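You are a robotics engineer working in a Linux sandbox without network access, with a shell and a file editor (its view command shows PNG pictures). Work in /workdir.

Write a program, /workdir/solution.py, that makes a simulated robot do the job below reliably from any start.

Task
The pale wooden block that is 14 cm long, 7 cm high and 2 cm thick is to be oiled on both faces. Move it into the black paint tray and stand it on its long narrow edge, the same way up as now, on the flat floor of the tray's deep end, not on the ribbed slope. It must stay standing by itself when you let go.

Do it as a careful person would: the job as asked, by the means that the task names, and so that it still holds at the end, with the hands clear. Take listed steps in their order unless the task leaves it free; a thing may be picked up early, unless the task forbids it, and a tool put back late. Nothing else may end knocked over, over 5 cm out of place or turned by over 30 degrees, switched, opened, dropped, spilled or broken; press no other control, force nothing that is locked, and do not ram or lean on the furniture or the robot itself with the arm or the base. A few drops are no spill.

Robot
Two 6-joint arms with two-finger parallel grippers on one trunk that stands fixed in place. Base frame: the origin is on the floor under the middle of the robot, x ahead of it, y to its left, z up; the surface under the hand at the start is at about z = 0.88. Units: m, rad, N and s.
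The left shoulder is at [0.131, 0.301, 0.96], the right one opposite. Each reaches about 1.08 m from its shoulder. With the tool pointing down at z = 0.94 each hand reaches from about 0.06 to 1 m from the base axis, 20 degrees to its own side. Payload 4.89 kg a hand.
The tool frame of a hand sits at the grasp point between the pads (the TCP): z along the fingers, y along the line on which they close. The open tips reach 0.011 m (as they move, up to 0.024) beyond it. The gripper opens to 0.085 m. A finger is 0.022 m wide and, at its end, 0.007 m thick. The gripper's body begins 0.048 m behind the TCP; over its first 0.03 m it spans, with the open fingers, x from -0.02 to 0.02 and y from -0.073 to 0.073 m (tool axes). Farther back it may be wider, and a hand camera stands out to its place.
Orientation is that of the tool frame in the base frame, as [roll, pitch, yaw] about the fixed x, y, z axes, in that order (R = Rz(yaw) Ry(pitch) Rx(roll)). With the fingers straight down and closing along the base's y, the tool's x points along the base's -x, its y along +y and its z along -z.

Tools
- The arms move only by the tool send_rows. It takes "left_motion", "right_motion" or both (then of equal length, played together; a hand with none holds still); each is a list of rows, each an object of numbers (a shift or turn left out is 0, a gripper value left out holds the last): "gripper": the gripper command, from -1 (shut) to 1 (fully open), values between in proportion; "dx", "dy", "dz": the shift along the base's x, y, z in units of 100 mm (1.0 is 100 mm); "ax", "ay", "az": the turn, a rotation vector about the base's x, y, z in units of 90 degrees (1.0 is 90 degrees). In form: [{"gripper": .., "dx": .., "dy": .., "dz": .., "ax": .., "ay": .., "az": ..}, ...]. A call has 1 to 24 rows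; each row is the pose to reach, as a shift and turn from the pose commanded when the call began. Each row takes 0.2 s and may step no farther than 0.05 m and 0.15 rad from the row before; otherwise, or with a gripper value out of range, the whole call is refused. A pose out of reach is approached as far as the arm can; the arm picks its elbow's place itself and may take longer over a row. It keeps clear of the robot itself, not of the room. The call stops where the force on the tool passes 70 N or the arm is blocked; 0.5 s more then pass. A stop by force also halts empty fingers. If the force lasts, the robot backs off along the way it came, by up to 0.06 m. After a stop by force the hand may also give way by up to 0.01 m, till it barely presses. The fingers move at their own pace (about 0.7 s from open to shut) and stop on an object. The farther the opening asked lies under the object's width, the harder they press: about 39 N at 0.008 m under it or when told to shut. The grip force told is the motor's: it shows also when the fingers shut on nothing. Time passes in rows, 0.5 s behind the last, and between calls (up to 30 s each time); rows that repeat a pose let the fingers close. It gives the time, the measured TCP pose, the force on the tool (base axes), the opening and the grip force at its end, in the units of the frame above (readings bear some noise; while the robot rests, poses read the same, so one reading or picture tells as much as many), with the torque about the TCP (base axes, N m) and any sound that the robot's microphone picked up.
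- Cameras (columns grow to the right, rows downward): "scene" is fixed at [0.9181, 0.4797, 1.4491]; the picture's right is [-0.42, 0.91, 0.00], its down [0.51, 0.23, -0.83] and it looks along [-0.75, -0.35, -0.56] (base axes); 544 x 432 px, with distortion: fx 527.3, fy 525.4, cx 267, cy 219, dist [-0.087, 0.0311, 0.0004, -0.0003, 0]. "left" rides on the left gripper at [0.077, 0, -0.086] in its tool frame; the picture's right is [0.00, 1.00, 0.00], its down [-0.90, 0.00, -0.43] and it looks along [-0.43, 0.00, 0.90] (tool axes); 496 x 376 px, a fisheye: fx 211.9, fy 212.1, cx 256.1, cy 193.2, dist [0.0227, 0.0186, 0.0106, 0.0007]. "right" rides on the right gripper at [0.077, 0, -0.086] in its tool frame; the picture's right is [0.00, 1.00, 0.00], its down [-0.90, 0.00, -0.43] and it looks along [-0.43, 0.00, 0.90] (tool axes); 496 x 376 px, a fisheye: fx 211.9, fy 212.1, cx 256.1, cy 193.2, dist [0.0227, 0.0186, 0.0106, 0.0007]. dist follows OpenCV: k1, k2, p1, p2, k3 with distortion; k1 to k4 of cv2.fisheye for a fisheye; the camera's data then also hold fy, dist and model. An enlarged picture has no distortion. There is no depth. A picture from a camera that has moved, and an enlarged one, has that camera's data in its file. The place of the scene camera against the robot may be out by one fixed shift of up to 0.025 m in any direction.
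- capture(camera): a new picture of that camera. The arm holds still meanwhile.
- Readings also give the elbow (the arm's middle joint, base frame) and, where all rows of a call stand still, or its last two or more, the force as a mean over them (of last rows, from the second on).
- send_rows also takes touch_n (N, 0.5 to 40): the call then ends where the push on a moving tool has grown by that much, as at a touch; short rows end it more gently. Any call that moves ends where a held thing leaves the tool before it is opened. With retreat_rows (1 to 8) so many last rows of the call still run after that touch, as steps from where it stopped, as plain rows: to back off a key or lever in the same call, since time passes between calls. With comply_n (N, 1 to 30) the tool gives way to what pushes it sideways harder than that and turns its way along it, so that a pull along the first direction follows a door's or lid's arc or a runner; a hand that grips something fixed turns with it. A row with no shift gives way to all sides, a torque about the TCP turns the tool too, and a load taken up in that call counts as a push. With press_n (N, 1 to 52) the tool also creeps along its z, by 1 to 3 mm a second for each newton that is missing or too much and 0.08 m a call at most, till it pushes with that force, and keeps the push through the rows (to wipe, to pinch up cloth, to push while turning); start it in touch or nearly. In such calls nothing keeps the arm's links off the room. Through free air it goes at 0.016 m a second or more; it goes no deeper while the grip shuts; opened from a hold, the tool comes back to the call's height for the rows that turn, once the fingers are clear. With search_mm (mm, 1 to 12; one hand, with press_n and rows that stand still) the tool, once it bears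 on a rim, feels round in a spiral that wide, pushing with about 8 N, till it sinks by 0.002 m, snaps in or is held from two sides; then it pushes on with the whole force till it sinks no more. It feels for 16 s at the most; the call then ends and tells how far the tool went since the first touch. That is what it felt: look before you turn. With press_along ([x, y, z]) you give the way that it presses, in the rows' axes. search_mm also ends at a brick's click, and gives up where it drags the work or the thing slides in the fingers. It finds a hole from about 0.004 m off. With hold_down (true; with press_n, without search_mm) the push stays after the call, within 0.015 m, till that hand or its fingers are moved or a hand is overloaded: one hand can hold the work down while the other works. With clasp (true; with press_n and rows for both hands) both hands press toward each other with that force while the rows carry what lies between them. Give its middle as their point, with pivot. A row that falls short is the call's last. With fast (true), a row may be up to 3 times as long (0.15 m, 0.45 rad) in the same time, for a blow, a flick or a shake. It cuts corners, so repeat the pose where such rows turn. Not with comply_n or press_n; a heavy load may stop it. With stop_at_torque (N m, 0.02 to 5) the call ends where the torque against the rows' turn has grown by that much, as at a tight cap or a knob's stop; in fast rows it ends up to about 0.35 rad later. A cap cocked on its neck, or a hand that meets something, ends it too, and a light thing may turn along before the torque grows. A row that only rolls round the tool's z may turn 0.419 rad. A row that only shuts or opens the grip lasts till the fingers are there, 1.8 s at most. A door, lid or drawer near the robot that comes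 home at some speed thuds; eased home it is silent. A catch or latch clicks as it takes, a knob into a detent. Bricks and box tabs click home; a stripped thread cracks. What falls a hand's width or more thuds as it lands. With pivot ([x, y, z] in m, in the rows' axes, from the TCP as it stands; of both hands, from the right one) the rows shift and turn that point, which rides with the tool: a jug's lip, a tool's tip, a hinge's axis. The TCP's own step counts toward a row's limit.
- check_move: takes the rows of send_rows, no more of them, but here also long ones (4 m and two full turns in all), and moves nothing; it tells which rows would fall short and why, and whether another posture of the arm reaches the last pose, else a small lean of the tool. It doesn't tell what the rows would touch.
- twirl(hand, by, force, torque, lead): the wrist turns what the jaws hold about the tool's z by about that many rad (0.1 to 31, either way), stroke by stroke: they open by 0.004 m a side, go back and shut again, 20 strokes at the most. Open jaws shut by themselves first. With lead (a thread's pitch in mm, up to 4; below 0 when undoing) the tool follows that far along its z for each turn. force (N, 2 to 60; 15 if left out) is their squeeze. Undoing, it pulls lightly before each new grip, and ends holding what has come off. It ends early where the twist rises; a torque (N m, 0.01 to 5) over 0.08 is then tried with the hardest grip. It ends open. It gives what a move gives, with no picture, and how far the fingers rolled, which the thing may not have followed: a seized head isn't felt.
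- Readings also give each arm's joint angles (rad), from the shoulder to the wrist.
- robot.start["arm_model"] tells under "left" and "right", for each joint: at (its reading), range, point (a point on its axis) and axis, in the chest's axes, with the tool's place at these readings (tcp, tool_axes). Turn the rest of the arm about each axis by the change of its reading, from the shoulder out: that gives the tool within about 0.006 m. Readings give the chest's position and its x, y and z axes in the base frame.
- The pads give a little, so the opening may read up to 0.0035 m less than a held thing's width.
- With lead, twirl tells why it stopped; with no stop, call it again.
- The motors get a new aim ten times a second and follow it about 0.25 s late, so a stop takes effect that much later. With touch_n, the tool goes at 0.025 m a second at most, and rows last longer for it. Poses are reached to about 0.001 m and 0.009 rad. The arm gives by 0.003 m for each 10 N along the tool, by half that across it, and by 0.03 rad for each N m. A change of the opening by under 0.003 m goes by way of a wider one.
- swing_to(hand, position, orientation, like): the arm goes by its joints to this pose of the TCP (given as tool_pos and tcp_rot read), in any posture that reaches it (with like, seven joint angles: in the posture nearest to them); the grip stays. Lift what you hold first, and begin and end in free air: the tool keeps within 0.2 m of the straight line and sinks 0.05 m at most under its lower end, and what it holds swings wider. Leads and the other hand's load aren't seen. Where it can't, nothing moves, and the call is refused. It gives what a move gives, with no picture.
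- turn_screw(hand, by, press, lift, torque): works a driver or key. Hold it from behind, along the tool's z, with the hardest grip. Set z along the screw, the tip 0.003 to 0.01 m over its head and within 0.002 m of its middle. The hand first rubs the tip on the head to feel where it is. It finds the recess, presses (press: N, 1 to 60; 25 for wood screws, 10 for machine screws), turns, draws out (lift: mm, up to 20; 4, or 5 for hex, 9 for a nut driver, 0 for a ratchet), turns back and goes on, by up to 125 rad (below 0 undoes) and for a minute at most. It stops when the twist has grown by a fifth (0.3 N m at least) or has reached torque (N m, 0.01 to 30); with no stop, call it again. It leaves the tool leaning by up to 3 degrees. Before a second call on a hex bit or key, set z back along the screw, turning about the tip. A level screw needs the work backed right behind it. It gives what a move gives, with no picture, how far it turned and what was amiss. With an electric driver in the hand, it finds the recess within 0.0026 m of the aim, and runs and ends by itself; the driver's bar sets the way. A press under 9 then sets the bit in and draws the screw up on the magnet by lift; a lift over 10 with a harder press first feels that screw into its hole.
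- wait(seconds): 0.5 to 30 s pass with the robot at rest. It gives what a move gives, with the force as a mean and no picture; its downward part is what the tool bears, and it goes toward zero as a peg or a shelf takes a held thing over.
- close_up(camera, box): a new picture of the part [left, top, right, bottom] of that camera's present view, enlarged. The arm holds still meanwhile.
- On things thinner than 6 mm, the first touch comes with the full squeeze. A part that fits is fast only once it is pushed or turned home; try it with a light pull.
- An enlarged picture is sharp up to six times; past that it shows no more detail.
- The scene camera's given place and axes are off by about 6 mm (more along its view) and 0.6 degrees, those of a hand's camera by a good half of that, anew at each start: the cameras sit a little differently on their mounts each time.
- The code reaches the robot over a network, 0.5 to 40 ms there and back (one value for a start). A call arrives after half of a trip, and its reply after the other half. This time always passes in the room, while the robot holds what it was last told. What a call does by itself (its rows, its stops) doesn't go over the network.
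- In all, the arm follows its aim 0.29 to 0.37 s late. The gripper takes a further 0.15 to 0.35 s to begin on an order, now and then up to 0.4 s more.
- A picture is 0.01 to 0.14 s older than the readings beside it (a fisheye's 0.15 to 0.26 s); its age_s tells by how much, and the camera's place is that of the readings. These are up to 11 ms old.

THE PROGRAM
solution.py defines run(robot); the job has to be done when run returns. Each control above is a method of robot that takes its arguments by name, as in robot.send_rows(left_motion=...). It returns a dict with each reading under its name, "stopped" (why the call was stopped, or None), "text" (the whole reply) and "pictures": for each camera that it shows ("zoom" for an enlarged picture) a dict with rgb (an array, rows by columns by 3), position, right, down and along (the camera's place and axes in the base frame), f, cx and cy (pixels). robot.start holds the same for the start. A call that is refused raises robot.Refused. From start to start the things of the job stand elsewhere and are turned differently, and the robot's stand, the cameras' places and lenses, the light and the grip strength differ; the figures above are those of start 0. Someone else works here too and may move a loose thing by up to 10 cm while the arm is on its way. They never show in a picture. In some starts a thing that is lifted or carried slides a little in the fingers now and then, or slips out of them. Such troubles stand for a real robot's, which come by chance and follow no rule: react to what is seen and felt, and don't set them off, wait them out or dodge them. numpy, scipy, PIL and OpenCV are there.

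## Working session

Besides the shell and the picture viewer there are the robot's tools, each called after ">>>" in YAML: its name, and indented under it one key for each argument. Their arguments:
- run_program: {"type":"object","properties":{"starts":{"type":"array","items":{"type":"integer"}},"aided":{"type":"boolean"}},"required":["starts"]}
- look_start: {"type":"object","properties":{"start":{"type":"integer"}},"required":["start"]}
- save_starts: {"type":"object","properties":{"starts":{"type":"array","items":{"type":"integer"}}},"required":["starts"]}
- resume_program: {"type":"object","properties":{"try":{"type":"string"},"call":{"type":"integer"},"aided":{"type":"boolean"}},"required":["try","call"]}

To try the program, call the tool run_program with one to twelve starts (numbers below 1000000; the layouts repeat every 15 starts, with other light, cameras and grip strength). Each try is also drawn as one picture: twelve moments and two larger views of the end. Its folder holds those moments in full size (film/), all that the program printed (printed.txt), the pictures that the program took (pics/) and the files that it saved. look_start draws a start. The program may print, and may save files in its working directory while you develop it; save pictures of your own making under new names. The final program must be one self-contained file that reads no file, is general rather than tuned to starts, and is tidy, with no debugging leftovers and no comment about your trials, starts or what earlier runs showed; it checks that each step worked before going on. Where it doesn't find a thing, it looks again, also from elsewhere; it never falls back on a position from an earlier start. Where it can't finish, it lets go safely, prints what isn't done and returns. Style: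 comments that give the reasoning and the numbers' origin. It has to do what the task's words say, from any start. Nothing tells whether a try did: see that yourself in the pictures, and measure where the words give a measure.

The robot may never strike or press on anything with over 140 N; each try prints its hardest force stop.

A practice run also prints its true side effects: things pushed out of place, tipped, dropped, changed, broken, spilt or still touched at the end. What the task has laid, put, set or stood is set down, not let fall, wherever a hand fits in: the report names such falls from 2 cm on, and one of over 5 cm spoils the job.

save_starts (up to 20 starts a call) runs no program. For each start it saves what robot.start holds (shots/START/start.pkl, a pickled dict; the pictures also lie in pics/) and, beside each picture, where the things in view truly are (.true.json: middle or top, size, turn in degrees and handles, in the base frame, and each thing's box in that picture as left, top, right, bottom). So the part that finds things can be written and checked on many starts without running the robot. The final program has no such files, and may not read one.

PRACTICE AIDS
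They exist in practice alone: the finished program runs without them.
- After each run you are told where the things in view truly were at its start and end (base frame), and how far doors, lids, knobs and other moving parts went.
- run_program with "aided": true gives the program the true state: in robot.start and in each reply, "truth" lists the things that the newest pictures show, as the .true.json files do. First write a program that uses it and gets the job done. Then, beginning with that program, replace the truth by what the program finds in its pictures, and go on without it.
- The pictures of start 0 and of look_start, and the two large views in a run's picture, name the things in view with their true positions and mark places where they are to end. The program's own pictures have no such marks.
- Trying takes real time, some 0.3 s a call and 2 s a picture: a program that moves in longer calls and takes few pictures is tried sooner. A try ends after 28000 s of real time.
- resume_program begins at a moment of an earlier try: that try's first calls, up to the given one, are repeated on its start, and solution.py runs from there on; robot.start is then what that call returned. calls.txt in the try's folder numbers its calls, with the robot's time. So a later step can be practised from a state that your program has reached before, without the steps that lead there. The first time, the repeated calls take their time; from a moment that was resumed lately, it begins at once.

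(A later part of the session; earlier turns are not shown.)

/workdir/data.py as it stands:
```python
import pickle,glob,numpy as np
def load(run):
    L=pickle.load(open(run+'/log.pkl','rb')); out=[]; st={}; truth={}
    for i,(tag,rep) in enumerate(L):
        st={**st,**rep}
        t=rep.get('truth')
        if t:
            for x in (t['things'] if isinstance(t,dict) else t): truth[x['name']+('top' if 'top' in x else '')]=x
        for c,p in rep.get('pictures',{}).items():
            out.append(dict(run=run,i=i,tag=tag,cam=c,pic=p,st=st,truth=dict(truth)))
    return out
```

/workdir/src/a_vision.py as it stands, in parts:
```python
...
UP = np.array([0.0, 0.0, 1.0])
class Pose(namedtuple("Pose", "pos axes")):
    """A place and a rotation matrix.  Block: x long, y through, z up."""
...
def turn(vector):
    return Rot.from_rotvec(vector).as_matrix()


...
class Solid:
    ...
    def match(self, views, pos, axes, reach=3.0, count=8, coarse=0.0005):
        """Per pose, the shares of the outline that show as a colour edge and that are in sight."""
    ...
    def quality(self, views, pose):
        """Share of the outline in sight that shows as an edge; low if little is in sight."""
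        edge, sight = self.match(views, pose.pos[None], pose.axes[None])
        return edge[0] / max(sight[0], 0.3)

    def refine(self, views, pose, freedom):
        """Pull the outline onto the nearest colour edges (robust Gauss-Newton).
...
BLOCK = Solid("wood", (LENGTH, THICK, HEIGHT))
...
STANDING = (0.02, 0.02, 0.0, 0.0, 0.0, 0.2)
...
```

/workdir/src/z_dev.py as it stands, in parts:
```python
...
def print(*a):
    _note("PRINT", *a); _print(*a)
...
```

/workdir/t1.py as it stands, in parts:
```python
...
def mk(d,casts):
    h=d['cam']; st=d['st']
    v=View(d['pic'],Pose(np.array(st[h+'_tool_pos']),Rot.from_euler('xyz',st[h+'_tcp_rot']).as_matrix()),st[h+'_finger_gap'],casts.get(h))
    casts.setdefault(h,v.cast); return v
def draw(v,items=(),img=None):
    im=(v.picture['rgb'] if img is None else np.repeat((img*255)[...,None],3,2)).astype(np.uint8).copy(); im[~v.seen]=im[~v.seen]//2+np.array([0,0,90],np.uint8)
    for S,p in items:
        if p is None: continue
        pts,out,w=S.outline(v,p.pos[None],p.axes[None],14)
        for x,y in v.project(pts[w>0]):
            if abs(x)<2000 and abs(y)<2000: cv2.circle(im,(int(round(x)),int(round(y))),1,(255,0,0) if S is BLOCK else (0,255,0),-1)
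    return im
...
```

```bash
cd /workdir && cat runs/008_start13/out.txt | cut -c1-240; grep -h ribbing runs/008*/out.txt
```

```text
1 2.0 find_things/survey/move l[0.4795, 0.2998, 1.2198] F[-0.5, 0.8, -0.3] g0.0853 r[0.5195, -0.1206, 1.22] F[-1.0, -0.2, -0.6] g0.0854
2   cap left maple:[0.476, 0.364, 0.915],-108.0,t0 paint:[0.565, -0.125, 0.912],21.0,t0
3   cap right maple:[0.476, 0.364, 0.915],-108.0,t0 paint:[0.565, -0.125, 0.912],21.0,t0
      search black [0.5614, -0.1187, 0.9125] yaw 20.7 up [0.0, 0.0, 1.0] q 0.87 0.4s
      search wood [0.4743, 0.3592, 0.915] yaw 72.9 up [0.0, 0.0, 1.0] q 0.92 0.5s
4 5.3 find_things/find_deep_end/travel/move l[0.5622, 0.3003, 1.2004] F[0.1, 1.1, -0.2] g0.0853 r[0.6012, -0.1188, 1.201] F[0.1, -0.1, 1.0] g0.0854
5   cap right maple:[0.476, 0.364, 0.915],-108.0,t0 paint:[0.565, -0.125, 0.912],21.0,t0
6   cap left maple:[0.476, 0.364, 0.915],-108.0,t0 paint:[0.565, -0.125, 0.912],21.0,t0
      search black [0.5627, -0.1194, 0.9125] yaw 20.9 up [0.0, 0.0, 1.0] q 0.91 0.2s
      ribbing 1.86
7 9.8 pick_standing/travel/move l[0.4742, 0.3602, 1.0516] F[-0.2, 0.5, 0.0] g0.0853 r[0.5629, -0.5402, 1.1981] F[0.0, -0.5, 0.8] g0.0854
8   cap left maple:[0.476, 0.364, 0.915],-108.0,t0 paint:[0.565, -0.125, 0.912],21.0,t0
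      search wood [0.4792, 0.37, 0.9024] yaw 72.4 up [0.0, 0.0, 1.0] q 1.0 0.0s
9 11.5 pick_standing/travel/move l[0.4782, 0.3703, 0.9813] F[-0.1, -0.9, 0.1] g0.0853 r[0.5635, -0.5383, 1.2001] F[-0.1, -0.8, -1.0] g0.0854
10   cap left maple:[0.476, 0.364, 0.915],-108.0,t0 paint:[0.565, -0.125, 0.912],21.0,t0
      search wood [0.4788, 0.3695, 0.9046] yaw 72.2 up [0.0, 0.0, 1.0] q 1.0 0.0s
11 13.0 pick_standing/move l[0.4798, 0.3692, 0.9825] F[-0.3, -0.5, 0.1] g0.0853
12 16.8 pick_standing/move l[0.4784, 0.3701, 0.9218] F[-0.4, 0.4, 0.9] g0.0853
13   cap left maple:[0.476, 0.364, 0.915],-108.0,t0 paint:[0.565, -0.125, 0.912],21.0,t0
14 18.6 pick_standing/grip l[0.4792, 0.3706, 0.9221] F[-0.2, -0.2, 0.5] g0.0191
15   cap left maple:[0.477, 0.364, 0.915],-108.0,t0 paint:[0.565, -0.125, 0.912],21.0,t0
16 21.0 place/lift/move l[0.4793, 0.3692, 1.0085] F[0.2, 0.5, -0.5] g0.0191
17   cap left maple:[0.477, 0.363, 1.001],-108.0,t0 paint:[0.565, -0.125, 0.912],21.0,t0
      held [0.0001, 0.0, 0.0097] up [-0.01, 0.0, -1.0] block [0.4792, 0.3691, 0.9988] yaw 72.4 up [0.0, 0.01, 1.0]
18 26.5 place/travel/move l[0.4704, 0.0109, 1.0088] F[0.1, -0.6, -1.1] g0.0191 r[0.5624, -0.5634, 1.2013] F[0.9, 0.3, -0.6] g0.0854
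19 29.5 place/travel/move l[0.4657, -0.1554, 1.0089] F[-0.5, 1.0, -1.0] g0.0191 r[0.5622, -0.5758, 1.1997] F[0.9, -0.4, 0.2] g0.0854
20   cap left maple:[0.463, -0.149, 0.996],111.0,t3 paint:[0.565, -0.125, 0.912],21.0,t0
21   cap right maple:[0.463, -0.149, 0.996],111.0,t3 paint:[0.565, -0.125, 0.912],21.0,t0
      held [0.0028, 0.0, 0.0161] up [0.032, 0.0, -1.0] block [0.4648, -0.153, 0.9928] yaw -69.0 up [-0.02, 0.04, 1.0]
      search black [0.568, -0.135, 0.9125] yaw 20.5 up [0.0, 0.0, 1.0] q 0.72 0.1s
22 33.7 place/move l[0.4738, -0.1747, 0.9461] F[-1.0, -0.5, -1.6] g0.0191
23   cap left maple:[0.471, -0.168, 0.933],111.0,t1 paint:[0.565, -0.125, 0.912],21.0,t0
24   cap right maple:[0.471, -0.168, 0.933],111.0,t1 paint:[0.565, -0.125, 0.912],21.0,t0
      held [0.0035, 0.0, 0.015] up [0.027, 0.0, -1.0] block [0.4724, -0.1709, 0.9312] yaw -69.5 up [0.0, -0.0, 1.0]
      search black [0.5694, -0.1223, 0.9125] yaw 20.0 up [0.0, 0.0, 1.0] q 0.68 0.1s
25 36.3 place/set_down/move l[0.4738, -0.1743, 0.9317] F[0.6, 0.6, 0.6] g0.0191 stopped in row 10 (left hand): the force on the tool changed by as much as was asked; the commanded pose now l
26   cap left maple:[0.471, -0.168, 0.919],110.0,t0 paint:[0.565, -0.125, 0.912],21.0,t0
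      held [0.0001, 0.0, 0.0117] up [0.092, 0.0, -0.996] block [0.4736, -0.1738, 0.92] yaw -69.6 up [-0.02, 0.05, 1.0]
27 37.7 place/set_down/release/grip l[0.4738, -0.1741, 0.9317] F[0.1, -0.5, 0.0] g0.0394
28 40.1 place/set_down/release/move l[0.4751, -0.1777, 1.0525] F[-0.2, 0.3, 1.6] g0.0394
29 41.9 place/set_down/release/grip l[0.4751, -0.1777, 1.0524] F[0.2, 0.1, -1.3] g0.0851
30   cap left maple:[0.471, -0.167, 0.919],110.0,t0 paint:[0.565, -0.125, 0.912],21.0,t0
31   cap right maple:[0.471, -0.167, 0.919],110.0,t0 paint:[0.565, -0.125, 0.912],21.0,t0
      search black [0.5644, -0.1294, 0.9125] yaw 19.2 up [0.0, 0.0, 1.0] q 0.84 0.1s
PRINT done
      ribbing 1.86
      ribbing -1.65
      ribbing 1.55
```

View /workdir/runs/008_start13/film.png

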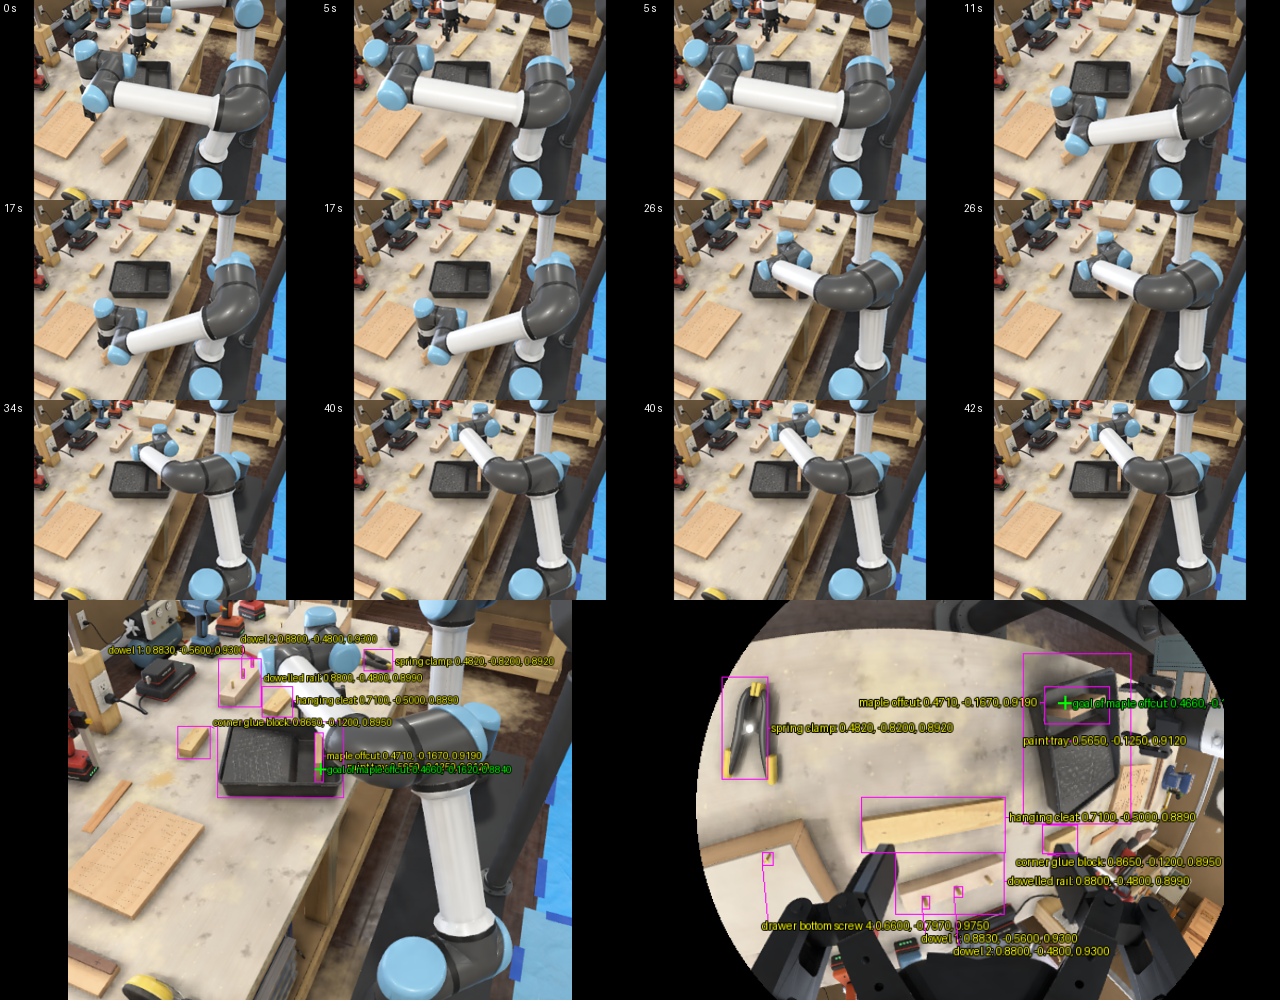

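>>> run_program:
  starts: [100,101,102,103,104,105,106,107,108,109,110,111]
  aided: true

```text
start 100: the program ran to its end; ended at 71 s after 54 calls; force stops 0; side effects: none; picture: runs/009_start100/film.png
truly, at the start (base frame, m): maple offcut middle [0.547, 0.128, 0.915], turned 137.0 degrees; paint tray top [0.456, -0.253, 0.884], turned 89.0 degrees; paint tray middle [0.457, -0.148, 0.913], turned 89.0 degrees; maple end panel middle [0.77, 0.27, 0.889], turned 88.0 degrees; hanging cleat middle [0.71, -0.55, 0.889], turned 87.0 degrees; corner glue block middle [0.835, -0.17, 0.895], turned 95.0 degrees; dowel 3 middle [0.877, -0.45, 0.93], slid to 0.0 (shut -0.001, open 0.015)
truly, at the end (base frame, m): maple offcut middle [0.452, -0.251, 0.919], turned 179.0 degrees; paint tray top [0.456, -0.253, 0.884], turned 89.0 degrees; paint tray middle [0.457, -0.148, 0.912], turned 89.0 degrees; spring clamp middle [0.482, -0.87, 0.892], turned 160.0 degrees; corner glue block middle [0.835, -0.17, 0.895], turned 95.0 degrees; hanging cleat middle [0.71, -0.55, 0.889], turned 87.0 degrees
truly, parts that move: dowel 3 slides from -1 (shut) to 15 (open) mm: 0 at the start, 0 to 0 on the way, 0 at the end; drawer bottom screw 4 slides from -1 (shut) to 19 (open) mm: 0 at the start, 0 to 0 on the way, 0 at the end
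Trouble: the block slipped out of the fingers
done

start 101: the program ran to its end; ended at 37 s after 30 calls; force stops 0; side effects: none; picture: runs/009_start101/film.png
truly, at the start (base frame, m): maple offcut middle [0.51, 0.221, 0.915], turned 148.0 degrees; paint tray top [0.53, 0.055, 0.884], turned -93.0 degrees; paint tray middle [0.525, -0.05, 0.912], turned -93.0 degrees; ear defenders middle [0.42, 0.65, 0.921], turned 90.0 degrees; maple end panel middle [0.72, 0.32, 0.889], turned 88.0 degrees; panel with scribe moulding middle [0.72, 0.62, 0.893], turned -179.0 degrees; corner glue block middle [0.843, -0.12, 0.895], turned 95.0 degrees; brad nailer safety tip middle [0.968, 0.102, 1.084], slid to -0.0 (shut 0.0, open 0.006)
truly, at the end (base frame, m): maple offcut middle [0.53, 0.047, 0.919], turned 176.0 degrees; paint tray top [0.53, 0.055, 0.884], turned -93.0 degrees; paint tray middle [0.525, -0.05, 0.912], turned -93.0 degrees; hanging cleat middle [0.66, -0.5, 0.889], turned 87.0 degrees; maple end panel middle [0.72, 0.32, 0.889], turned 88.0 degrees; corner glue block middle [0.843, -0.12, 0.895], turned 95.0 degrees; drawer bottom screw 4 middle [0.61, -0.797, 0.975], slid to 0.0 (shut -0.001, open 0.019); dowel 2 middle [0.83, -0.48, 0.93], slid to 0.0 (shut -0.001, open 0.015); dowel 3 middle [0.827, -0.4, 0.93], slid to 0.0 (shut -0.001, open 0.015); dowel 1 middle [0.833, -0.56, 0.93], slid to 0.0 (shut -0.001, open 0.015); cedar shim middle [0.9, 0.2, 0.884], turned 94.0 degrees; dowelled rail middle [0.83, -0.48, 0.899], turned 92.0 degrees
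truly, parts that move: brad nailer safety tip slides from 0 (shut) to 6 (open) mm: -0 at the start, -0 to -0 on the way, -0 at the end; dowel 2 slides from -1 (shut) to 15 (open) mm: 0 at the start, 0 to 0 on the way, 0 at the end; dowel 3 slides from -1 (shut) to 15 (open) mm: 0 at the start, 0 to 0 on the way, 0 at the end; dowel 1 slides from -1 (shut) to 15 (open) mm: 0 at the start, 0 to 0 on the way, 0 at the end; drawer bottom screw 4 slides from -1 (shut) to 19 (open) mm: 0 at the start, 0 to 0 on the way, 0 at the end
done

start 102: the program ran to its end; ended at 43 s after 31 calls; force stops 0; side effects: none; picture: runs/009_start102/film.png
truly, at the start (base frame, m): maple offcut middle [0.516, 0.419, 0.915], turned 46.0 degrees; paint tray top [0.604, -0.104, 0.884], turned -7.0 degrees; ear defenders middle [0.47, 0.7, 0.921], turned 90.0 degrees; maple end panel middle [0.77, 0.37, 0.889], turned 88.0 degrees; paint tray middle [0.709, -0.117, 0.912], turned -7.0 degrees; panel with scribe moulding middle [0.77, 0.67, 0.893], turned -179.0 degrees
truly, at the end (base frame, m): maple offcut middle [0.605, -0.117, 0.919], turned 83.0 degrees; paint tray top [0.604, -0.104, 0.884], turned -7.0 degrees; paint tray middle [0.709, -0.117, 0.912], turned -7.0 degrees; drawer bottom screw 4 middle [0.66, -0.747, 0.975], slid to 0.0 (shut -0.001, open 0.019); hanging cleat middle [0.71, -0.45, 0.889], turned 87.0 degrees; corner glue block middle [0.95, -0.103, 0.895], turned 95.0 degrees; dowel 3 middle [0.877, -0.35, 0.93], slid to 0.0 (shut -0.001, open 0.015); dowel 1 middle [0.883, -0.51, 0.93], slid to 0.0 (shut -0.001, open 0.015); spring clamp middle [0.481, -0.77, 0.892], turned 160.0 degrees; dowel 2 middle [0.88, -0.43,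 0.93], slid to 0.0 (shut -0.001, open 0.015); dowelled rail middle [0.88, -0.43, 0.899], turned 92.0 degrees; upturned drawer box middle [0.77, -0.85, 0.924], turned 94.0 degrees
truly, parts that move: dowel 3 slides from -1 (shut) to 15 (open) mm: 0 at the start, 0 to 0 on the way, 0 at the end; dowel 2 slides from -1 (shut) to 15 (open) mm: 0 at the start, 0 to 0 on the way, 0 at the end; dowel 1 slides from -1 (shut) to 15 (open) mm: 0 at the start, 0 to 0 on the way, 0 at the end; drawer bottom screw 3 slides from -1 (shut) to 19 (open) mm: 0 at the start, 0 to 0 on the way, 0 at the end; drawer bottom screw 4 slides from -1 (shut) to 19 (open) mm: 0 at the start, 0 to 0 on the way, 0 at the end
done

start 103: the program ran to its end; ended at 43 s after 31 calls; force stops 0; side effects: none; picture: runs/009_start103/film.png
truly, at the start (base frame, m): maple offcut middle [0.476, 0.364, 0.915], turned -108.0 degrees; paint tray top [0.466, -0.162, 0.884], turned 21.0 degrees; paint tray middle [0.565, -0.125, 0.912], turned 21.0 degrees; ear defenders middle [0.47, 0.65, 0.921], turned 90.0 degrees; panel with scribe moulding middle [0.77, 0.62, 0.893], turned -179.0 degrees; maple end panel middle [0.77, 0.32, 0.889], turned 88.0 degrees; corner glue block middle [0.865, -0.12, 0.895], turned 95.0 degrees; hanging cleat middle [0.71, -0.5, 0.889], turned 87.0 degrees
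truly, at the end (base frame, m): maple offcut middle [0.471, -0.167, 0.919], turned 110.0 degrees; paint tray top [0.466, -0.162, 0.884], turned 21.0 degrees; paint tray middle [0.565, -0.125, 0.912], turned 21.0 degrees; drawer bottom screw 4 middle [0.66, -0.797, 0.975], slid to 0.0 (shut -0.001, open 0.019); hanging cleat middle [0.71, -0.5, 0.889], turned 87.0 degrees; spring clamp middle [0.481, -0.82, 0.892], turned 160.0 degrees; dowel 1 middle [0.883, -0.56, 0.93], slid to 0.0 (shut -0.001, open 0.015); corner glue block middle [0.865, -0.12, 0.895], turned 95.0 degrees; dowel 2 middle [0.88, -0.48, 0.93], slid to 0.0 (shut -0.001, open 0.015)
truly, parts that move: drawer bottom screw 4 slides from -1 (shut) to 19 (open) mm: 0 at the start, 0 to 0 on the way, 0 at the end; dowel 1 slides from -1 (shut) to 15 (open) mm: 0 at the start, 0 to 0 on the way, 0 at the end; dowel 2 slides from -1 (shut) to 15 (open) mm: 0 at the start, 0 to 0 on the way, 0 at the end
done

start 104: the program ran to its end; ended at 43 s after 31 calls; force stops 0; side effects: none; picture: runs/009_start104/film.png
truly, at the start (base frame, m): maple offcut middle [0.337, 0.386, 0.915], turned -34.0 degrees; paint tray top [0.565, -0.141, 0.884], turned 161.0 degrees; paint tray middle [0.465, -0.107, 0.912], turned 161.0 degrees; panel with scribe moulding middle [0.67, 0.62, 0.893], turned -179.0 degrees; maple end panel middle [0.67, 0.32, 0.889], turned 88.0 degrees; ear defenders middle [0.37, 0.65, 0.921], turned 90.0 degrees; corner glue block middle [0.85, -0.062, 0.895], turned 95.0 degrees; orbital sander switch middle [0.984, 0.424, 0.974], turned to -0.0 degrees (shut 0.0, open 50.0); dowel 3 middle [0.777, -0.4, 0.93], slid to 0.0 (shut -0.001, open 0.015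); brad nailer safety tip middle [0.918, 0.102, 1.084], slid to -0.0 (shut 0.0, open 0.006); orbital sander middle [0.999, 0.383, 0.96], turned 110.0 degrees
truly, at the end (base frame, m): maple offcut middle [0.558, -0.145, 0.919], turned -109.0 degrees; paint tray top [0.565, -0.141, 0.884], turned 161.0 degrees; paint tray middle [0.465, -0.107, 0.912], turned 161.0 degrees; corner glue block middle [0.85, -0.062, 0.895], turned 95.0 degrees; drawer bottom screw 4 middle [0.56, -0.797, 0.975], slid to 0.0 (shut -0.001, open 0.019); hanging cleat middle [0.61, -0.5, 0.889], turned 87.0 degrees; dowel 3 middle [0.777, -0.4, 0.93], slid to 0.0 (shut -0.001, open 0.015); spring clamp middle [0.381, -0.82, 0.892], turned 160.0 degrees; dowel 1 middle [0.783, -0.56, 0.93], slid to 0.0 (shut -0.001, open 0.015); dowel 2 middle [0.78, -0.48, 0.93], slid to 0.0 (shut -0.001, open 0.015); dowelled rail middle [0.78, -0.48, 0.899], turned 92.0 degrees; brad nailer safety tip middle [0.918, 0.102, 1.084], slid to -0.0 (shut 0.0, open 0.006)
truly, parts that move: orbital sander switch turns from 0 (shut) to 50 (open) degrees: -0 at the start, -0 to -0 on the way, -0 at the end; dowel 3 slides from -1 (shut) to 15 (open) mm: 0 at the start, 0 to 0 on the way, 0 at the end; brad nailer safety tip slides from 0 (shut) to 6 (open) mm: -0 at the start, -0 to -0 on the way, -0 at the end; drawer bottom screw 4 slides from -1 (shut) to 19 (open) mm: 0 at the start, 0 to 0 on the way, 0 at the end; dowel 2 slides from -1 (shut) to 15 (open) mm: 0 at the start, 0 to 0 on the way, 0 at the end; dowel 1 slides from -1 (shut) to 15 (open) mm: 0 at the start, 0 to 0 on the way, 0 at the end; drawer bottom screw 3 slides from -1 (shut) to 19 (open) mm: 0 at the start, 0 to 0 on the way, 0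 at the end
done

start 105: the program ran to its end; ended at 40 s after 31 calls; force stops 0; side effects: none; picture: runs/009_start105/film.png
truly, at the start (base frame, m): maple offcut middle [0.385, 0.424, 0.915], turned 165.0 degrees; paint tray top [0.439, 0.042, 0.884], turned -94.0 degrees; paint tray middle [0.432, -0.063, 0.912], turned -94.0 degrees; ear defenders middle [0.42, 0.65, 0.921], turned 90.0 degrees
truly, at the end (base frame, m): maple offcut middle [0.429, 0.037, 0.919], turned 176.0 degrees; paint tray top [0.439, 0.042, 0.884], turned -94.0 degrees; paint tray middle [0.432, -0.063, 0.912], turned -94.0 degrees; hanging cleat middle [0.66, -0.5, 0.889], turned 87.0 degrees; drawer bottom screw 4 middle [0.61, -0.797, 0.975], slid to 0.0 (shut -0.001, open 0.019); maple end panel middle [0.72, 0.32, 0.889], turned 88.0 degrees
truly, parts that move: drawer bottom screw 4 slides from -1 (shut) to 19 (open) mm: 0 at the start, 0 to 0 on the way, 0 at the end
done

start 106: the program ran to its end; ended at 40 s after 30 calls; force stops 0; side effects: none; picture: runs/009_start106/film.png
truly, at the start (base frame, m): maple offcut middle [0.51, 0.253, 0.915], turned 137.0 degrees; paint tray top [0.458, -0.077, 0.884], turned 9.0 degrees; maple end panel middle [0.72, 0.32, 0.889], turned 88.0 degrees; paint tray middle [0.562, -0.061, 0.912], turned 9.0 degrees; panel with scribe moulding middle [0.72, 0.62, 0.893], turned -179.0 degrees; ear defenders middle [0.42, 0.65, 0.921], turned 90.0 degrees; cedar shim middle [0.9, 0.2, 0.884], turned 94.0 degrees; orbital sander middle [1.049, 0.383, 0.96], turned 110.0 degrees
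truly, at the end (base frame, m): maple offcut middle [0.46, -0.08, 0.919], turned 96.0 degrees; paint tray middle [0.562, -0.061, 0.912], turned 9.0 degrees; hanging cleat middle [0.66, -0.5, 0.889], turned 87.0 degrees; drawer bottom screw 4 middle [0.61, -0.797, 0.975], slid to 0.0 (shut -0.001, open 0.019); dowel 2 middle [0.83, -0.48, 0.93], slid to 0.0 (shut -0.001, open 0.015); dowel 1 middle [0.833, -0.56, 0.93], slid to 0.0 (shut -0.001, open 0.015); dowel 3 middle [0.827, -0.4, 0.93], slid to 0.0 (shut -0.001, open 0.015); dowelled rail middle [0.83, -0.48, 0.899], turned 92.0 degrees
truly, parts that move: brad nailer safety tip slides from 0 (shut) to 6 (open) mm: -0 at the start, -0 to -0 on the way, -0 at the end; dowel 2 slides from -1 (shut) to 15 (open) mm: 0 at the start, 0 to 0 on the way, 0 at the end; dowel 3 slides from -1 (shut) to 15 (open) mm: 0 at the start, 0 to 0 on the way, 0 at the end; dowel 1 slides from -1 (shut) to 15 (open) mm: 0 at the start, 0 to 0 on the way, 0 at the end; drawer bottom screw 4 slides from -1 (shut) to 19 (open) mm: 0 at the start, 0 to 0 on the way, 0 at the end; drawer bottom screw 3 slides from -1 (shut) to 19 (open) mm: 0 at the start, 0 to 0 on the way, 0 at the end
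done

start 107: the program ran to its end; ended at 58 s after 42 calls; force stops 0; side effects: none; picture: runs/009_start107/film.png
truly, at the start (base frame, m): maple offcut middle [0.404, 0.524, 0.915], turned -168.0 degrees; paint tray top [0.66, 0.022, 0.884], turned -101.0 degrees; ear defenders middle [0.42, 0.7, 0.921], turned 90.0 degrees; maple end panel middle [0.72, 0.37, 0.889], turned 88.0 degrees; panel with scribe moulding middle [0.72, 0.67, 0.893], turned -179.0 degrees; paint tray middle [0.64, -0.082, 0.912], turned -101.0 degrees
truly, at the end (base frame, m): maple offcut middle [0.659, 0.017, 0.919], turned 169.0 degrees; paint tray top [0.66, 0.022, 0.884], turned -101.0 degrees; paint tray middle [0.64, -0.082, 0.912], turned -101.0 degrees; hanging cleat middle [0.66, -0.45, 0.889], turned 87.0 degrees; drawer bottom screw 4 middle [0.61, -0.747, 0.975], slid to 0.0 (shut -0.001, open 0.019); corner glue block middle [0.947, -0.07, 0.895], turned 95.0 degrees; brad nailer safety tip middle [0.968, 0.152, 1.084], slid to -0.0 (shut 0.0, open 0.006); dowel 1 middle [0.833, -0.51, 0.93], slid to 0.0 (shut -0.001, open 0.015); dowel 2 middle [0.83, -0.43, 0.93], slid to 0.0 (shut -0.001, open 0.015); cedar shim middle [0.9, 0.25, 0.884], turned 94.0 degrees; dowel 3 middle [0.827, -0.35, 0.93], slid to 0.0 (shut -0.001, open 0.015); dowelled rail middle [0.83, -0.43, 0.899], turned 92.0 degrees; maple end panel middle [0.72, 0.37, 0.889], turned 88.0 degrees; brad nailer trigger middle [1.035, 0.164, 1.034], slid to -0.0 (shut 0.0, open 0.008); battery charger cord middle [1.053, -0.122, 0.931]; spring clamp middle [0.431, -0.77, 0.892], turned 160.0 degrees
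truly, parts that move: brad nailer safety tip slides from 0 (shut) to 6 (open) mm: -0 at the start, -0 to -0 on the way, -0 at the end; dowel 3 slides from -1 (shut) to 15 (open) mm: 0 at the start, 0 to 0 on the way, 0 at the end; drawer bottom screw 3 slides from -1 (shut) to 19 (open) mm: 0 at the start, 0 to 0 on the way, 0 at the end; dowel 1 slides from -1 (shut) to 15 (open) mm: 0 at the start, 0 to 0 on the way, 0 at the end; cordless driver chuck turns from 0 (shut) to 360 (open) degrees: -0 at the start, -0 to -0 on the way, -0 at the end; cordless driver trigger slides from 0 (shut) to 8 (open) mm: -0 at the start, -0 to -0 on the way, -0 at the end; dowel 2 slides from -1 (shut) to 15 (open) mm: 0 at the start, 0 to 0 on the way, 0 at the end; glue gun trigger slides from 0 (shut) to 8 (open) mm: -0 at the start, -0 to -0 on the way, -0 at the end
Trouble: the block isn't where it was
done

start 108: the program ran to its end; ended at 99 s after 74 calls; force stops 0; side effects: none; picture: runs/009_start108/film.png
truly, at the start (base frame, m): maple offcut middle [0.544, 0.23, 0.915], turned -35.0 degrees; paint tray top [0.684, -0.08, 0.884], turned -176.0 degrees; paint tray middle [0.579, -0.087, 0.912], turned -176.0 degrees; maple end panel middle [0.77, 0.32, 0.889], turned 88.0 degrees; ear defenders middle [0.47, 0.65, 0.921], turned 90.0 degrees; panel with scribe moulding middle [0.77, 0.62, 0.893], turned -179.0 degrees; cedar shim middle [0.95, 0.2, 0.884], turned 94.0 degrees
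truly, at the end (base frame, m): maple offcut middle [0.682, -0.082, 0.919], turned -86.0 degrees; paint tray top [0.684, -0.08, 0.884], turned -176.0 degrees; paint tray middle [0.579, -0.087, 0.912], turned -176.0 degrees; corner glue block middle [0.95, -0.066, 0.895], turned 95.0 degrees; hanging cleat middle [0.71, -0.5, 0.889], turned 87.0 degrees; drawer bottom screw 4 middle [0.66, -0.797, 0.975], slid to 0.0 (shut -0.001, open 0.019); brad nailer safety tip middle [1.018, 0.102, 1.084], slid to -0.0 (shut 0.0, open 0.006); dowel 3 middle [0.877, -0.4, 0.93], slid to 0.0 (shut -0.001, open 0.015); cedar shim middle [0.95, 0.2, 0.884], turned 94.0 degrees; dowel 2 middle [0.88, -0.48, 0.93], slid to 0.0 (shut -0.001, open 0.015); dowel 1 middle [0.883, -0.56, 0.93], slid to 0.0 (shut -0.001, open 0.015); dowelled rail middle [0.88, -0.48, 0.899], turned 92.0 degrees; maple end panel middle [0.77, 0.32, 0.889], turned 88.0 degrees; battery charger cord middle [1.103, -0.172, 0.931]; brad nailer trigger middle [1.085, 0.114, 1.034], slid to -0.0 (shut 0.0, open 0.008); spring clamp middle [0.481, -0.82, 0.892], turned 160.0 degrees
truly, parts that move: drawer bottom screw 4 slides from -1 (shut) to 19 (open) mm: 0 at the start, 0 to 0 on the way, 0 at the end; dowel 2 slides from -1 (shut) to 15 (open) mm: 0 at the start, 0 to 0 on the way, 0 at the end; dowel 1 slides from -1 (shut) to 15 (open) mm: 0 at the start, 0 to 0 on the way, 0 at the end; dowel 3 slides from -1 (shut) to 15 (open) mm: 0 at the start, 0 to 0 on the way, 0 at the end; brad nailer safety tip slides from 0 (shut) to 6 (open) mm: -0 at the start, -0 to -0 on the way, -0 at the end; brad nailer trigger slides from 0 (shut) to 8 (open) mm: -0 at the start, -0 to -0 on the way, -0 at the end
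Trouble: the block slipped out of the fingers
Trouble: the block slipped out of the fingers
done

start 109: the program ran to its end; ended at 40 s after 30 calls; force stops 0; side effects: none; picture: runs/009_start109/film.png
truly, at the start (base frame, m): maple offcut middle [0.439, 0.2, 0.915], turned 109.0 degrees; paint tray top [0.381, -0.048, 0.884], turned -11.0 degrees; paint tray middle [0.484, -0.069, 0.912], turned -11.0 degrees; panel with scribe moulding middle [0.72, 0.62, 0.893], turned -179.0 degrees; maple end panel middle [0.72, 0.32, 0.889], turned 88.0 degrees; ear defenders middle [0.42, 0.65, 0.921], turned 90.0 degrees; orbital sander switch middle [1.034, 0.424, 0.974], turned to -0.0 degrees (shut 0.0, open 50.0); corner glue block middle [0.9, -0.065, 0.895], turned 95.0 degrees; bench vise jaw middle [0.72, 0.907, 0.963], slid to 0.0 (shut 0.0, open 0.032)
truly, at the end (base frame, m): maple offcut middle [0.381, -0.046, 0.919], turned 76.0 degrees; paint tray top [0.381, -0.048, 0.884], turned -11.0 degrees; paint tray middle [0.484, -0.069, 0.912], turned -11.0 degrees; hanging cleat middle [0.66, -0.5, 0.889], turned 87.0 degrees; drawer bottom screw 4 middle [0.61, -0.797, 0.975], slid to 0.0 (shut -0.001, open 0.019); dowel 2 middle [0.83, -0.48, 0.93], slid to 0.0 (shut -0.001, open 0.015)
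truly, parts that move: orbital sander switch turns from 0 (shut) to 50 (open) degrees: -0 at the start, -0 to -0 on the way, -0 at the end; bench vise jaw slides from 0 (shut) to 32 (open) mm: 0 at the start, 0 to 0 on the way, 0 at the end; dowel 2 slides from -1 (shut) to 15 (open) mm: 0 at the start, 0 to 0 on the way, 0 at the end; drawer bottom screw 4 slides from -1 (shut) to 19 (open) mm: 0 at the start, 0 to 0 on the way, 0 at the end
done

start 110: the program ran to its end; ended at 42 s after 31 calls; force stops 0; side effects: none; picture: runs/009_start110/film.png
truly, at the start (base frame, m): maple offcut middle [0.374, 0.241, 0.915], turned -9.0 degrees; paint tray top [0.619, -0.21, 0.884], turned 92.0 degrees; dowel 3 middle [0.777, -0.45, 0.93], slid to 0.0 (shut -0.001, open 0.015); paint tray middle [0.616, -0.105, 0.912], turned 92.0 degrees; corner glue block middle [0.85, -0.225, 0.895], turned 95.0 degrees; maple end panel middle [0.67, 0.27, 0.889], turned 88.0 degrees; dowel 2 middle [0.78, -0.53, 0.93], slid to 0.0 (shut -0.001, open 0.015); hanging cleat middle [0.61, -0.55, 0.889], turned 87.0 degrees; dowelled rail middle [0.78, -0.53, 0.899], turned 92.0 degrees; dowel 1 middle [0.783, -0.61, 0.93], slid to 0.0 (shut -0.001, open 0.015); battery charger cord middle [1.003, -0.222, 0.931]; brad nailer safety tip middle [0.918, 0.052, 1.084], slid to -0.0 (shut 0.0, open 0.006); battery pack middle [1.04, -0.4, 0.954], turned -90.0 degrees; cedar shim middle [0.85, 0.15, 0.884], turned 94.0 degrees; battery charger middle [1.04, -0.43, 0.905], turned -90.0 degrees
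truly, at the end (base frame, m): maple offcut middle [0.619, -0.209, 0.919], turned 2.0 degrees; paint tray middle [0.616, -0.105, 0.912], turned 92.0 degrees; corner glue block middle [0.85, -0.225, 0.895], turned 95.0 degrees; dowel 3 middle [0.777, -0.45, 0.93], slid to 0.0 (shut -0.001, open 0.015); drawer bottom screw 4 middle [0.56, -0.847, 0.975], slid to 0.0 (shut -0.001, open 0.019); hanging cleat middle [0.61, -0.55, 0.889], turned 87.0 degrees; dowel 1 middle [0.783, -0.61, 0.93], slid to 0.0 (shut -0.001, open 0.015); dowel 2 middle [0.78, -0.53, 0.93], slid to 0.0 (shut -0.001, open 0.015); drawer bottom screw 3 middle [0.765, -0.833, 0.975], slid to 0.0 (shut -0.001, open 0.019); dowelled rail middle [0.78, -0.53, 0.899], turned 92.0 degrees; brad nailer safety tip middle [0.918, 0.052, 1.084], slid to -0.0 (shut 0.0, open 0.006); battery charger cord middle [1.003, -0.222, 0.931]; flat carpenter pencil middle [0.85, -0.73, 0.883], turned 160.0 degrees; upturned drawer box middle [0.67, -0.95, 0.924], turned 94.0 degrees; cordless driver chuck middle [0.926, -0.878, 1.084], turned to -0.0 degrees (shut 0.0, open 360.0); glue gun trigger middle [0.994, -0.687, 1.034], slid to -0.0 (shut 0.0, open 0.008)
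truly, parts that move: dowel 3 slides from -1 (shut) to 15 (open) mm: 0 at the start, 0 to 0 on the way, 0 at the end; dowel 2 slides from -1 (shut) to 15 (open) mm: 0 at the start, 0 to 0 on the way, 0 at the end; dowel 1 slides from -1 (shut) to 15 (open) mm: 0 at the start, 0 to 0 on the way, 0 at the end; brad nailer safety tip slides from 0 (shut) to 6 (open) mm: -0 at the start, -0 to -0 on the way, -0 at the end; brad nailer trigger slides from 0 (shut) to 8 (open) mm: -0 at the start, -0 to -0 on the way, -0 at the end; orbital sander switch turns from 0 (shut) to 50 (open) degrees: -0 at the start, -0 to -0 on the way, -0 at the end; drawer bottom screw 3 slides from -1 (shut) to 19 (open) mm: 0 at the start, 0 to 0 on the way, 0 at the end; glue gun trigger slides from 0 (shut) to 8 (open) mm: -0 at the start, -0 to -0 on the way, -0 at the end
done

start 111: the program ran to its end; ended at 40 s after 31 calls; force stops 0; side effects: none; picture: runs/009_start111/film.png
truly, at the start (base frame, m): maple offcut middle [0.414, 0.326, 0.915], turned -163.0 degrees; paint tray top [0.433, -0.013, 0.884], turned -65.0 degrees; ear defenders middle [0.42, 0.65, 0.921], turned 90.0 degrees; dowel 3 middle [0.827, -0.4, 0.93], slid to 0.0 (shut -0.001, open 0.015); hanging cleat middle [0.66, -0.5, 0.889], turned 87.0 degrees; paint tray middle [0.477, -0.109, 0.912], turned -65.0 degrees; panel with scribe moulding middle [0.72, 0.62, 0.893], turned -179.0 degrees; dowel 2 middle [0.83, -0.48, 0.93], slid to 0.0 (shut -0.001, open 0.015); dowelled rail middle [0.83, -0.48, 0.899], turned 92.0 degrees; corner glue block middle [0.9, -0.177, 0.895], turned 95.0 degrees; maple end panel middle [0.72, 0.32, 0.889], turned 88.0 degrees; dowel 1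 middle [0.833, -0.56, 0.93], slid to 0.0 (shut -0.001, open 0.015); battery charger cord middle [1.053, -0.172, 0.931]
truly, at the end (base frame, m): maple offcut middle [0.433, -0.018, 0.919], turned -156.0 degrees; paint tray top [0.433, -0.013, 0.884], turned -65.0 degrees; paint tray middle [0.477, -0.109, 0.912], turned -65.0 degrees; hanging cleat middle [0.66, -0.5, 0.889], turned 87.0 degrees; drawer bottom screw 4 middle [0.61, -0.797, 0.975], slid to 0.0 (shut -0.001, open 0.019); spring clamp middle [0.431, -0.82, 0.892], turned 160.0 degrees; dowel 2 middle [0.83, -0.48, 0.93], slid to 0.0 (shut -0.001, open 0.015); dowel 1 middle [0.833, -0.56, 0.93], slid to 0.0 (shut -0.001, open 0.015)
truly, parts that move: dowel 3 slides from -1 (shut) to 15 (open) mm: 0 at the start, 0 to 0 on the way, 0 at the end; dowel 2 slides from -1 (shut) to 15 (open) mm: 0 at the start, 0 to 0 on the way, 0 at the end; dowel 1 slides from -1 (shut) to 15 (open) mm: 0 at the start, 0 to 0 on the way, 0 at the end; drawer bottom screw 4 slides from -1 (shut) to 19 (open) mm: 0 at the start, 0 to 0 on the way, 0 at the end
done
```

```bash
cd /workdir && for s in 100 108; do echo == $s; grep -n -B3 -A6 "left the tool\|PRINT Trouble" runs/009_start$s/out.txt | cut -c1-250 | grep -v "cap right" | head -40; done; echo == 107; head -16 runs/009_start107/out.txt | cut -c1-200; grep -h ribbing runs/009*/out.txt | tr -d '\n'
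```

```text
== 100
25-18 22.8 place/lift/move l[0.548, 0.1283, 1.0147] F[-0.4, 0.4, -0.8] g0.0187
26-19   cap left maple:[0.547, 0.129, 1.004],138.0,t0 paint:[0.457, -0.148, 0.913],89.0,t0
27-      held [-0.0006, -0.0, 0.0134] up [-0.011, -0.0, -1.0] block [0.5485, 0.1279, 1.0013] yaw 137.5 up [0.0, -0.0, 1.0]
28:20 24.9 place/travel/move l[0.5301, 0.067, 1.0144] F[-0.1, 1.4, -0.3] g0.0 r[0.4534, -0.5803, 1.1999] F[-0.2, 0.9, 1.0] g0.0851 stopped in row 8 (left hand): the held thing left the tool; the commanded pose is now the measured one
29:PRINT Trouble: the block slipped out of the fingers
30-21 26.6 grip l[0.5302, 0.0659, 1.0146] F[0.6, 1.3, 0.1] g0.0852
31-22 27.4 grip r[0.4539, -0.5819, 1.1989] F[0.3, 0.1, 0.2] g0.0851
32-23 29.2 move l[0.5299, 0.0661, 1.0981] F[-0.3, 0.4, -0.3] g0.0852 r[0.4538, -0.582, 1.1989] F[0.1, -0.3, -0.2] g0.0851
33-24 32.9 find_things/survey/move l[0.4793, 0.2994, 1.2208] F[0.5, 0.4, -0.8] g0.0852 r[0.5216, -0.1197, 1.2206] F[0.8, -0.5, 0.4] g0.0851
34-25   cap left maple:[0.544, 0.122, 0.915],139.0,t0 paint:[0.457, -0.148, 0.913],89.0,t0
== 108
25-18 23.8 place/lift/move l[0.5448, 0.2313, 1.0305] F[0.3, -0.9, -0.8] g0.0189
26-19   cap left maple:[0.546, 0.231, 1.004],-35.0,t0 paint:[0.579, -0.087, 0.912],-176.0,t0
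27-      held [-0.0007, 0.0, 0.0297] up [-0.0, -0.0, -1.0] block [0.5453, 0.2308, 1.0008] yaw 145.0 up [0.0, 0.0, 1.0]
28:20 25.7 place/travel/move l[0.5658, 0.1789, 1.0299] F[0.0, 0.3, -0.7] g0.0 r[0.5775, -0.5067, 1.2018] F[-0.7, 0.2, 1.0] g0.0851 heard: thud stopped in row 7 (left hand): the held thing left the tool; the commanded pose is now the measured one
29:PRINT Trouble: the block slipped out of the fingers
30-21 27.4 grip l[0.5655, 0.1796, 1.0303] F[-0.2, 0.6, 0.9] g0.0851
31-22 28.3 grip r[0.5779, -0.5071, 1.2012] F[0.4, 0.2, -0.6] g0.0851
32-23 30.0 move l[0.5653, 0.1788, 1.0998] F[-0.8, 0.8, -0.1] g0.0851 r[0.5779, -0.5071, 1.2012] F[0.0, 0.4, 0.3] g0.0851
33-24 33.3 find_things/survey/move l[0.4793, 0.3016, 1.22] F[0.4, -0.4, 0.4] g0.0851 r[0.519, -0.1179, 1.2202] F[-0.9, -0.4, -0.4] g0.0851
34-25   cap left maple:[0.546, 0.227, 0.915],-36.0,t0 paint:[0.579, -0.087, 0.912],-176.0,t0
--
54-39 52.0 place/lift/move l[0.5451, 0.2273, 1.0077] F[0.1, -0.1, -1.6] g0.0186
55-40   cap left maple:[0.546, 0.227, 1.001],-35.0,t0 paint:[0.579, -0.087, 0.912],-176.0,t0
56-      held [-0.0001, 0.0, 0.0088] up [0.005, 0.0, -1.0] block [0.5452, 0.2273, 0.9989] yaw 145.0 up [-0.0, -0.0, 1.0]
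57:41 55.3 place/travel/move l[0.6105, 0.0794, 1.0073] F[-0.7, 0.0, -0.2] g0.0001 r[0.5759, -0.5065, 1.1999] F[0.1, 1.1, 0.1] g0.0851 stopped in row 14 (left hand): the held thing left the tool; the commanded pose is now the measured one
58:PRINT Trouble: the block slipped out of the fingers
59-42 57.2 grip l[0.6102, 0.0805, 1.0074] F[-0.6, 0.3, 0.5] g0.0847
60-43 58.1 grip r[0.5762, -0.5075, 1.1991] F[0.1, -0.2, -0.4] g0.0851
61-44 60.0 move l[0.6113, 0.0812, 1.0987] F[0.0, -0.4, 0.4] g0.0847 r[0.5762, -0.5075, 1.1992] F[-0.4, 0.5, 0.2] g0.0851
62-45 63.3 find_things/survey/move l[0.4793, 0.298, 1.2193] F[-0.3, 0.6, 0.1] g0.0847 r[0.5214, -0.1201, 1.2195] F[0.2, 0.1, 0.1] g0.0851
63-46   cap left maple:[0.587, 0.132, 0.915],-47.0,t0 paint:[0.579, -0.087, 0.912],-176.0,t0
== 107
1 2.7 find_things/survey/move l[0.4806, 0.2994, 1.2198] F[-0.1, 1.5, -0.3] g0.0851 r[0.5206, -0.1206, 1.2198] F[0.1, 0.3, -0.2] g0.0851
2   cap left maple:[0.404, 0.524, 0.915],-168.0,t0 paint:[0.64, -0.082, 0.912],-101.0,t0
3   cap right maple:[0.404, 0.524, 0.915],-168.0,t0 paint:[0.64, -0.082, 0.912],-101.0,t0
      search black [0.6268, -0.0802, 0.9125] yaw 80.2 up [0.0, 0.0, 1.0] q 0.73 0.3s
      search wood [0.7416, -0.6944, 0.915] yaw 3.7 up [0.0, 0.0, 1.0] q 0.87 0.4s
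4 5.5 find_things/find_deep_end/travel/move l[0.6001, 0.3403, 1.2007] F[0.2, 0.1, -0.3] g0.0851 r[0.6665, -0.0791, 1.1999] F[-0.1, -0.8, -0.1] g0.0851
5   cap right maple:[0.404, 0.524, 0.915],-168.0,t0 paint:[0.64, -0.082, 0.912],-101.0,t0
6   cap left maple:[0.404, 0.524, 0.915],-168.0,t0 paint:[0.64, -0.082, 0.912],-101.0,t0
      search black [0.6375, -0.0848, 0.9125] yaw 81.0 up [0.0, 0.0, 1.0] q 0.68 0.2s
      ribbing -1.73
7 10.2 pick_standing/travel/move l[0.5998, 0.3352, 1.1999] F[-0.3, -0.1, -0.1] g0.0851 r[0.7429, -0.6955, 1.0529] F[0.0, 0.4, -0.1] g0.0851
8   cap right maple:[0.404, 0.524, 0.915],-168.0,t0 paint:[0.64, -0.082, 0.912],-101.0,t0
      search wood [0.6462, -0.551, 0.9155] yaw 86.7 up [0.0, 0.0, 1.0] q 0.4 0.0s
PRINT Trouble: the block isn't where it was
9 11.2 grip l[0.5997, 0.3353, 1.1999] F[-0.5, -0.4, 0.2] g0.0851
10 12.0 grip r[0.743, -0.6952, 1.0529] F[1.0, 0.2, 0.2] g0.0851
      ribbing 1.61      ribbing 1.47      ribbing -1.73      ribbing -1.75      ribbing 1.68      ribbing 1.47      ribbing -1.67      ribbing 1.67      ribbing -1.73      ribbing -1.71      ribbing -1.64      ribbing -1.6      ribbing -1.6      ribbing -1.69      ribbing 1.49      ribbing -1.84
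```

```bash
cd /workdir && python - <<'EOF'
from t1 import *
D=load('runs/007_start5'); print(D[-1]['truth']['maple offcut'])
D=[d for d in load('runs/009_start107')]
print([(d['i'],d['cam']) for d in D[:8]])
casts={}
V=[mk(d,casts) for d in D[3:5]]
t=D[4]['truth']['maple offcut']; p=Pose(np.array(t['centre']),turn(np.radians(t['yaw'])*UP))
f=BLOCK.refine(V,p,STANDING); print(f.pos,BLOCK.quality(V,f),BLOCK.match(V,f.pos[None],f.axes[None]))
b=Pose(np.array([0.7416,-0.6944,0.915]),turn(np.radians(3.7)*UP)); print(BLOCK.match(V,b.pos[None],b.axes[None]))
im=np.hstack([draw(v,[(BLOCK,f),(BLOCK,b)]) for v in V]+[D[0]['pic']['rgb'][:376] if D[0]['cam']=='scene' else D[2]['pic']['rgb'][:376]])
Image.fromarray(im).save('/tmp/a.png')
EOF
```

```text
{'name': 'maple offcut', 'centre': [0.584, -0.207, 1.038], 'size': [0.14, 0.019, 0.07], 'yaw': 29.0, 'tilt': 89, 'foot_top_z': [0.967, 1.109]}
[(0, 'scene'), (0, 'right'), (0, 'left'), (2, 'left'), (3, 'right'), (5, 'right'), (6, 'left'), (8, 'right')]
[0.40226234 0.51845416 0.915     ] 0.8582372268496107 (array([0.57205446]), array([0.66654585]))
(array([0.56492126]), array([0.64815465]))
```

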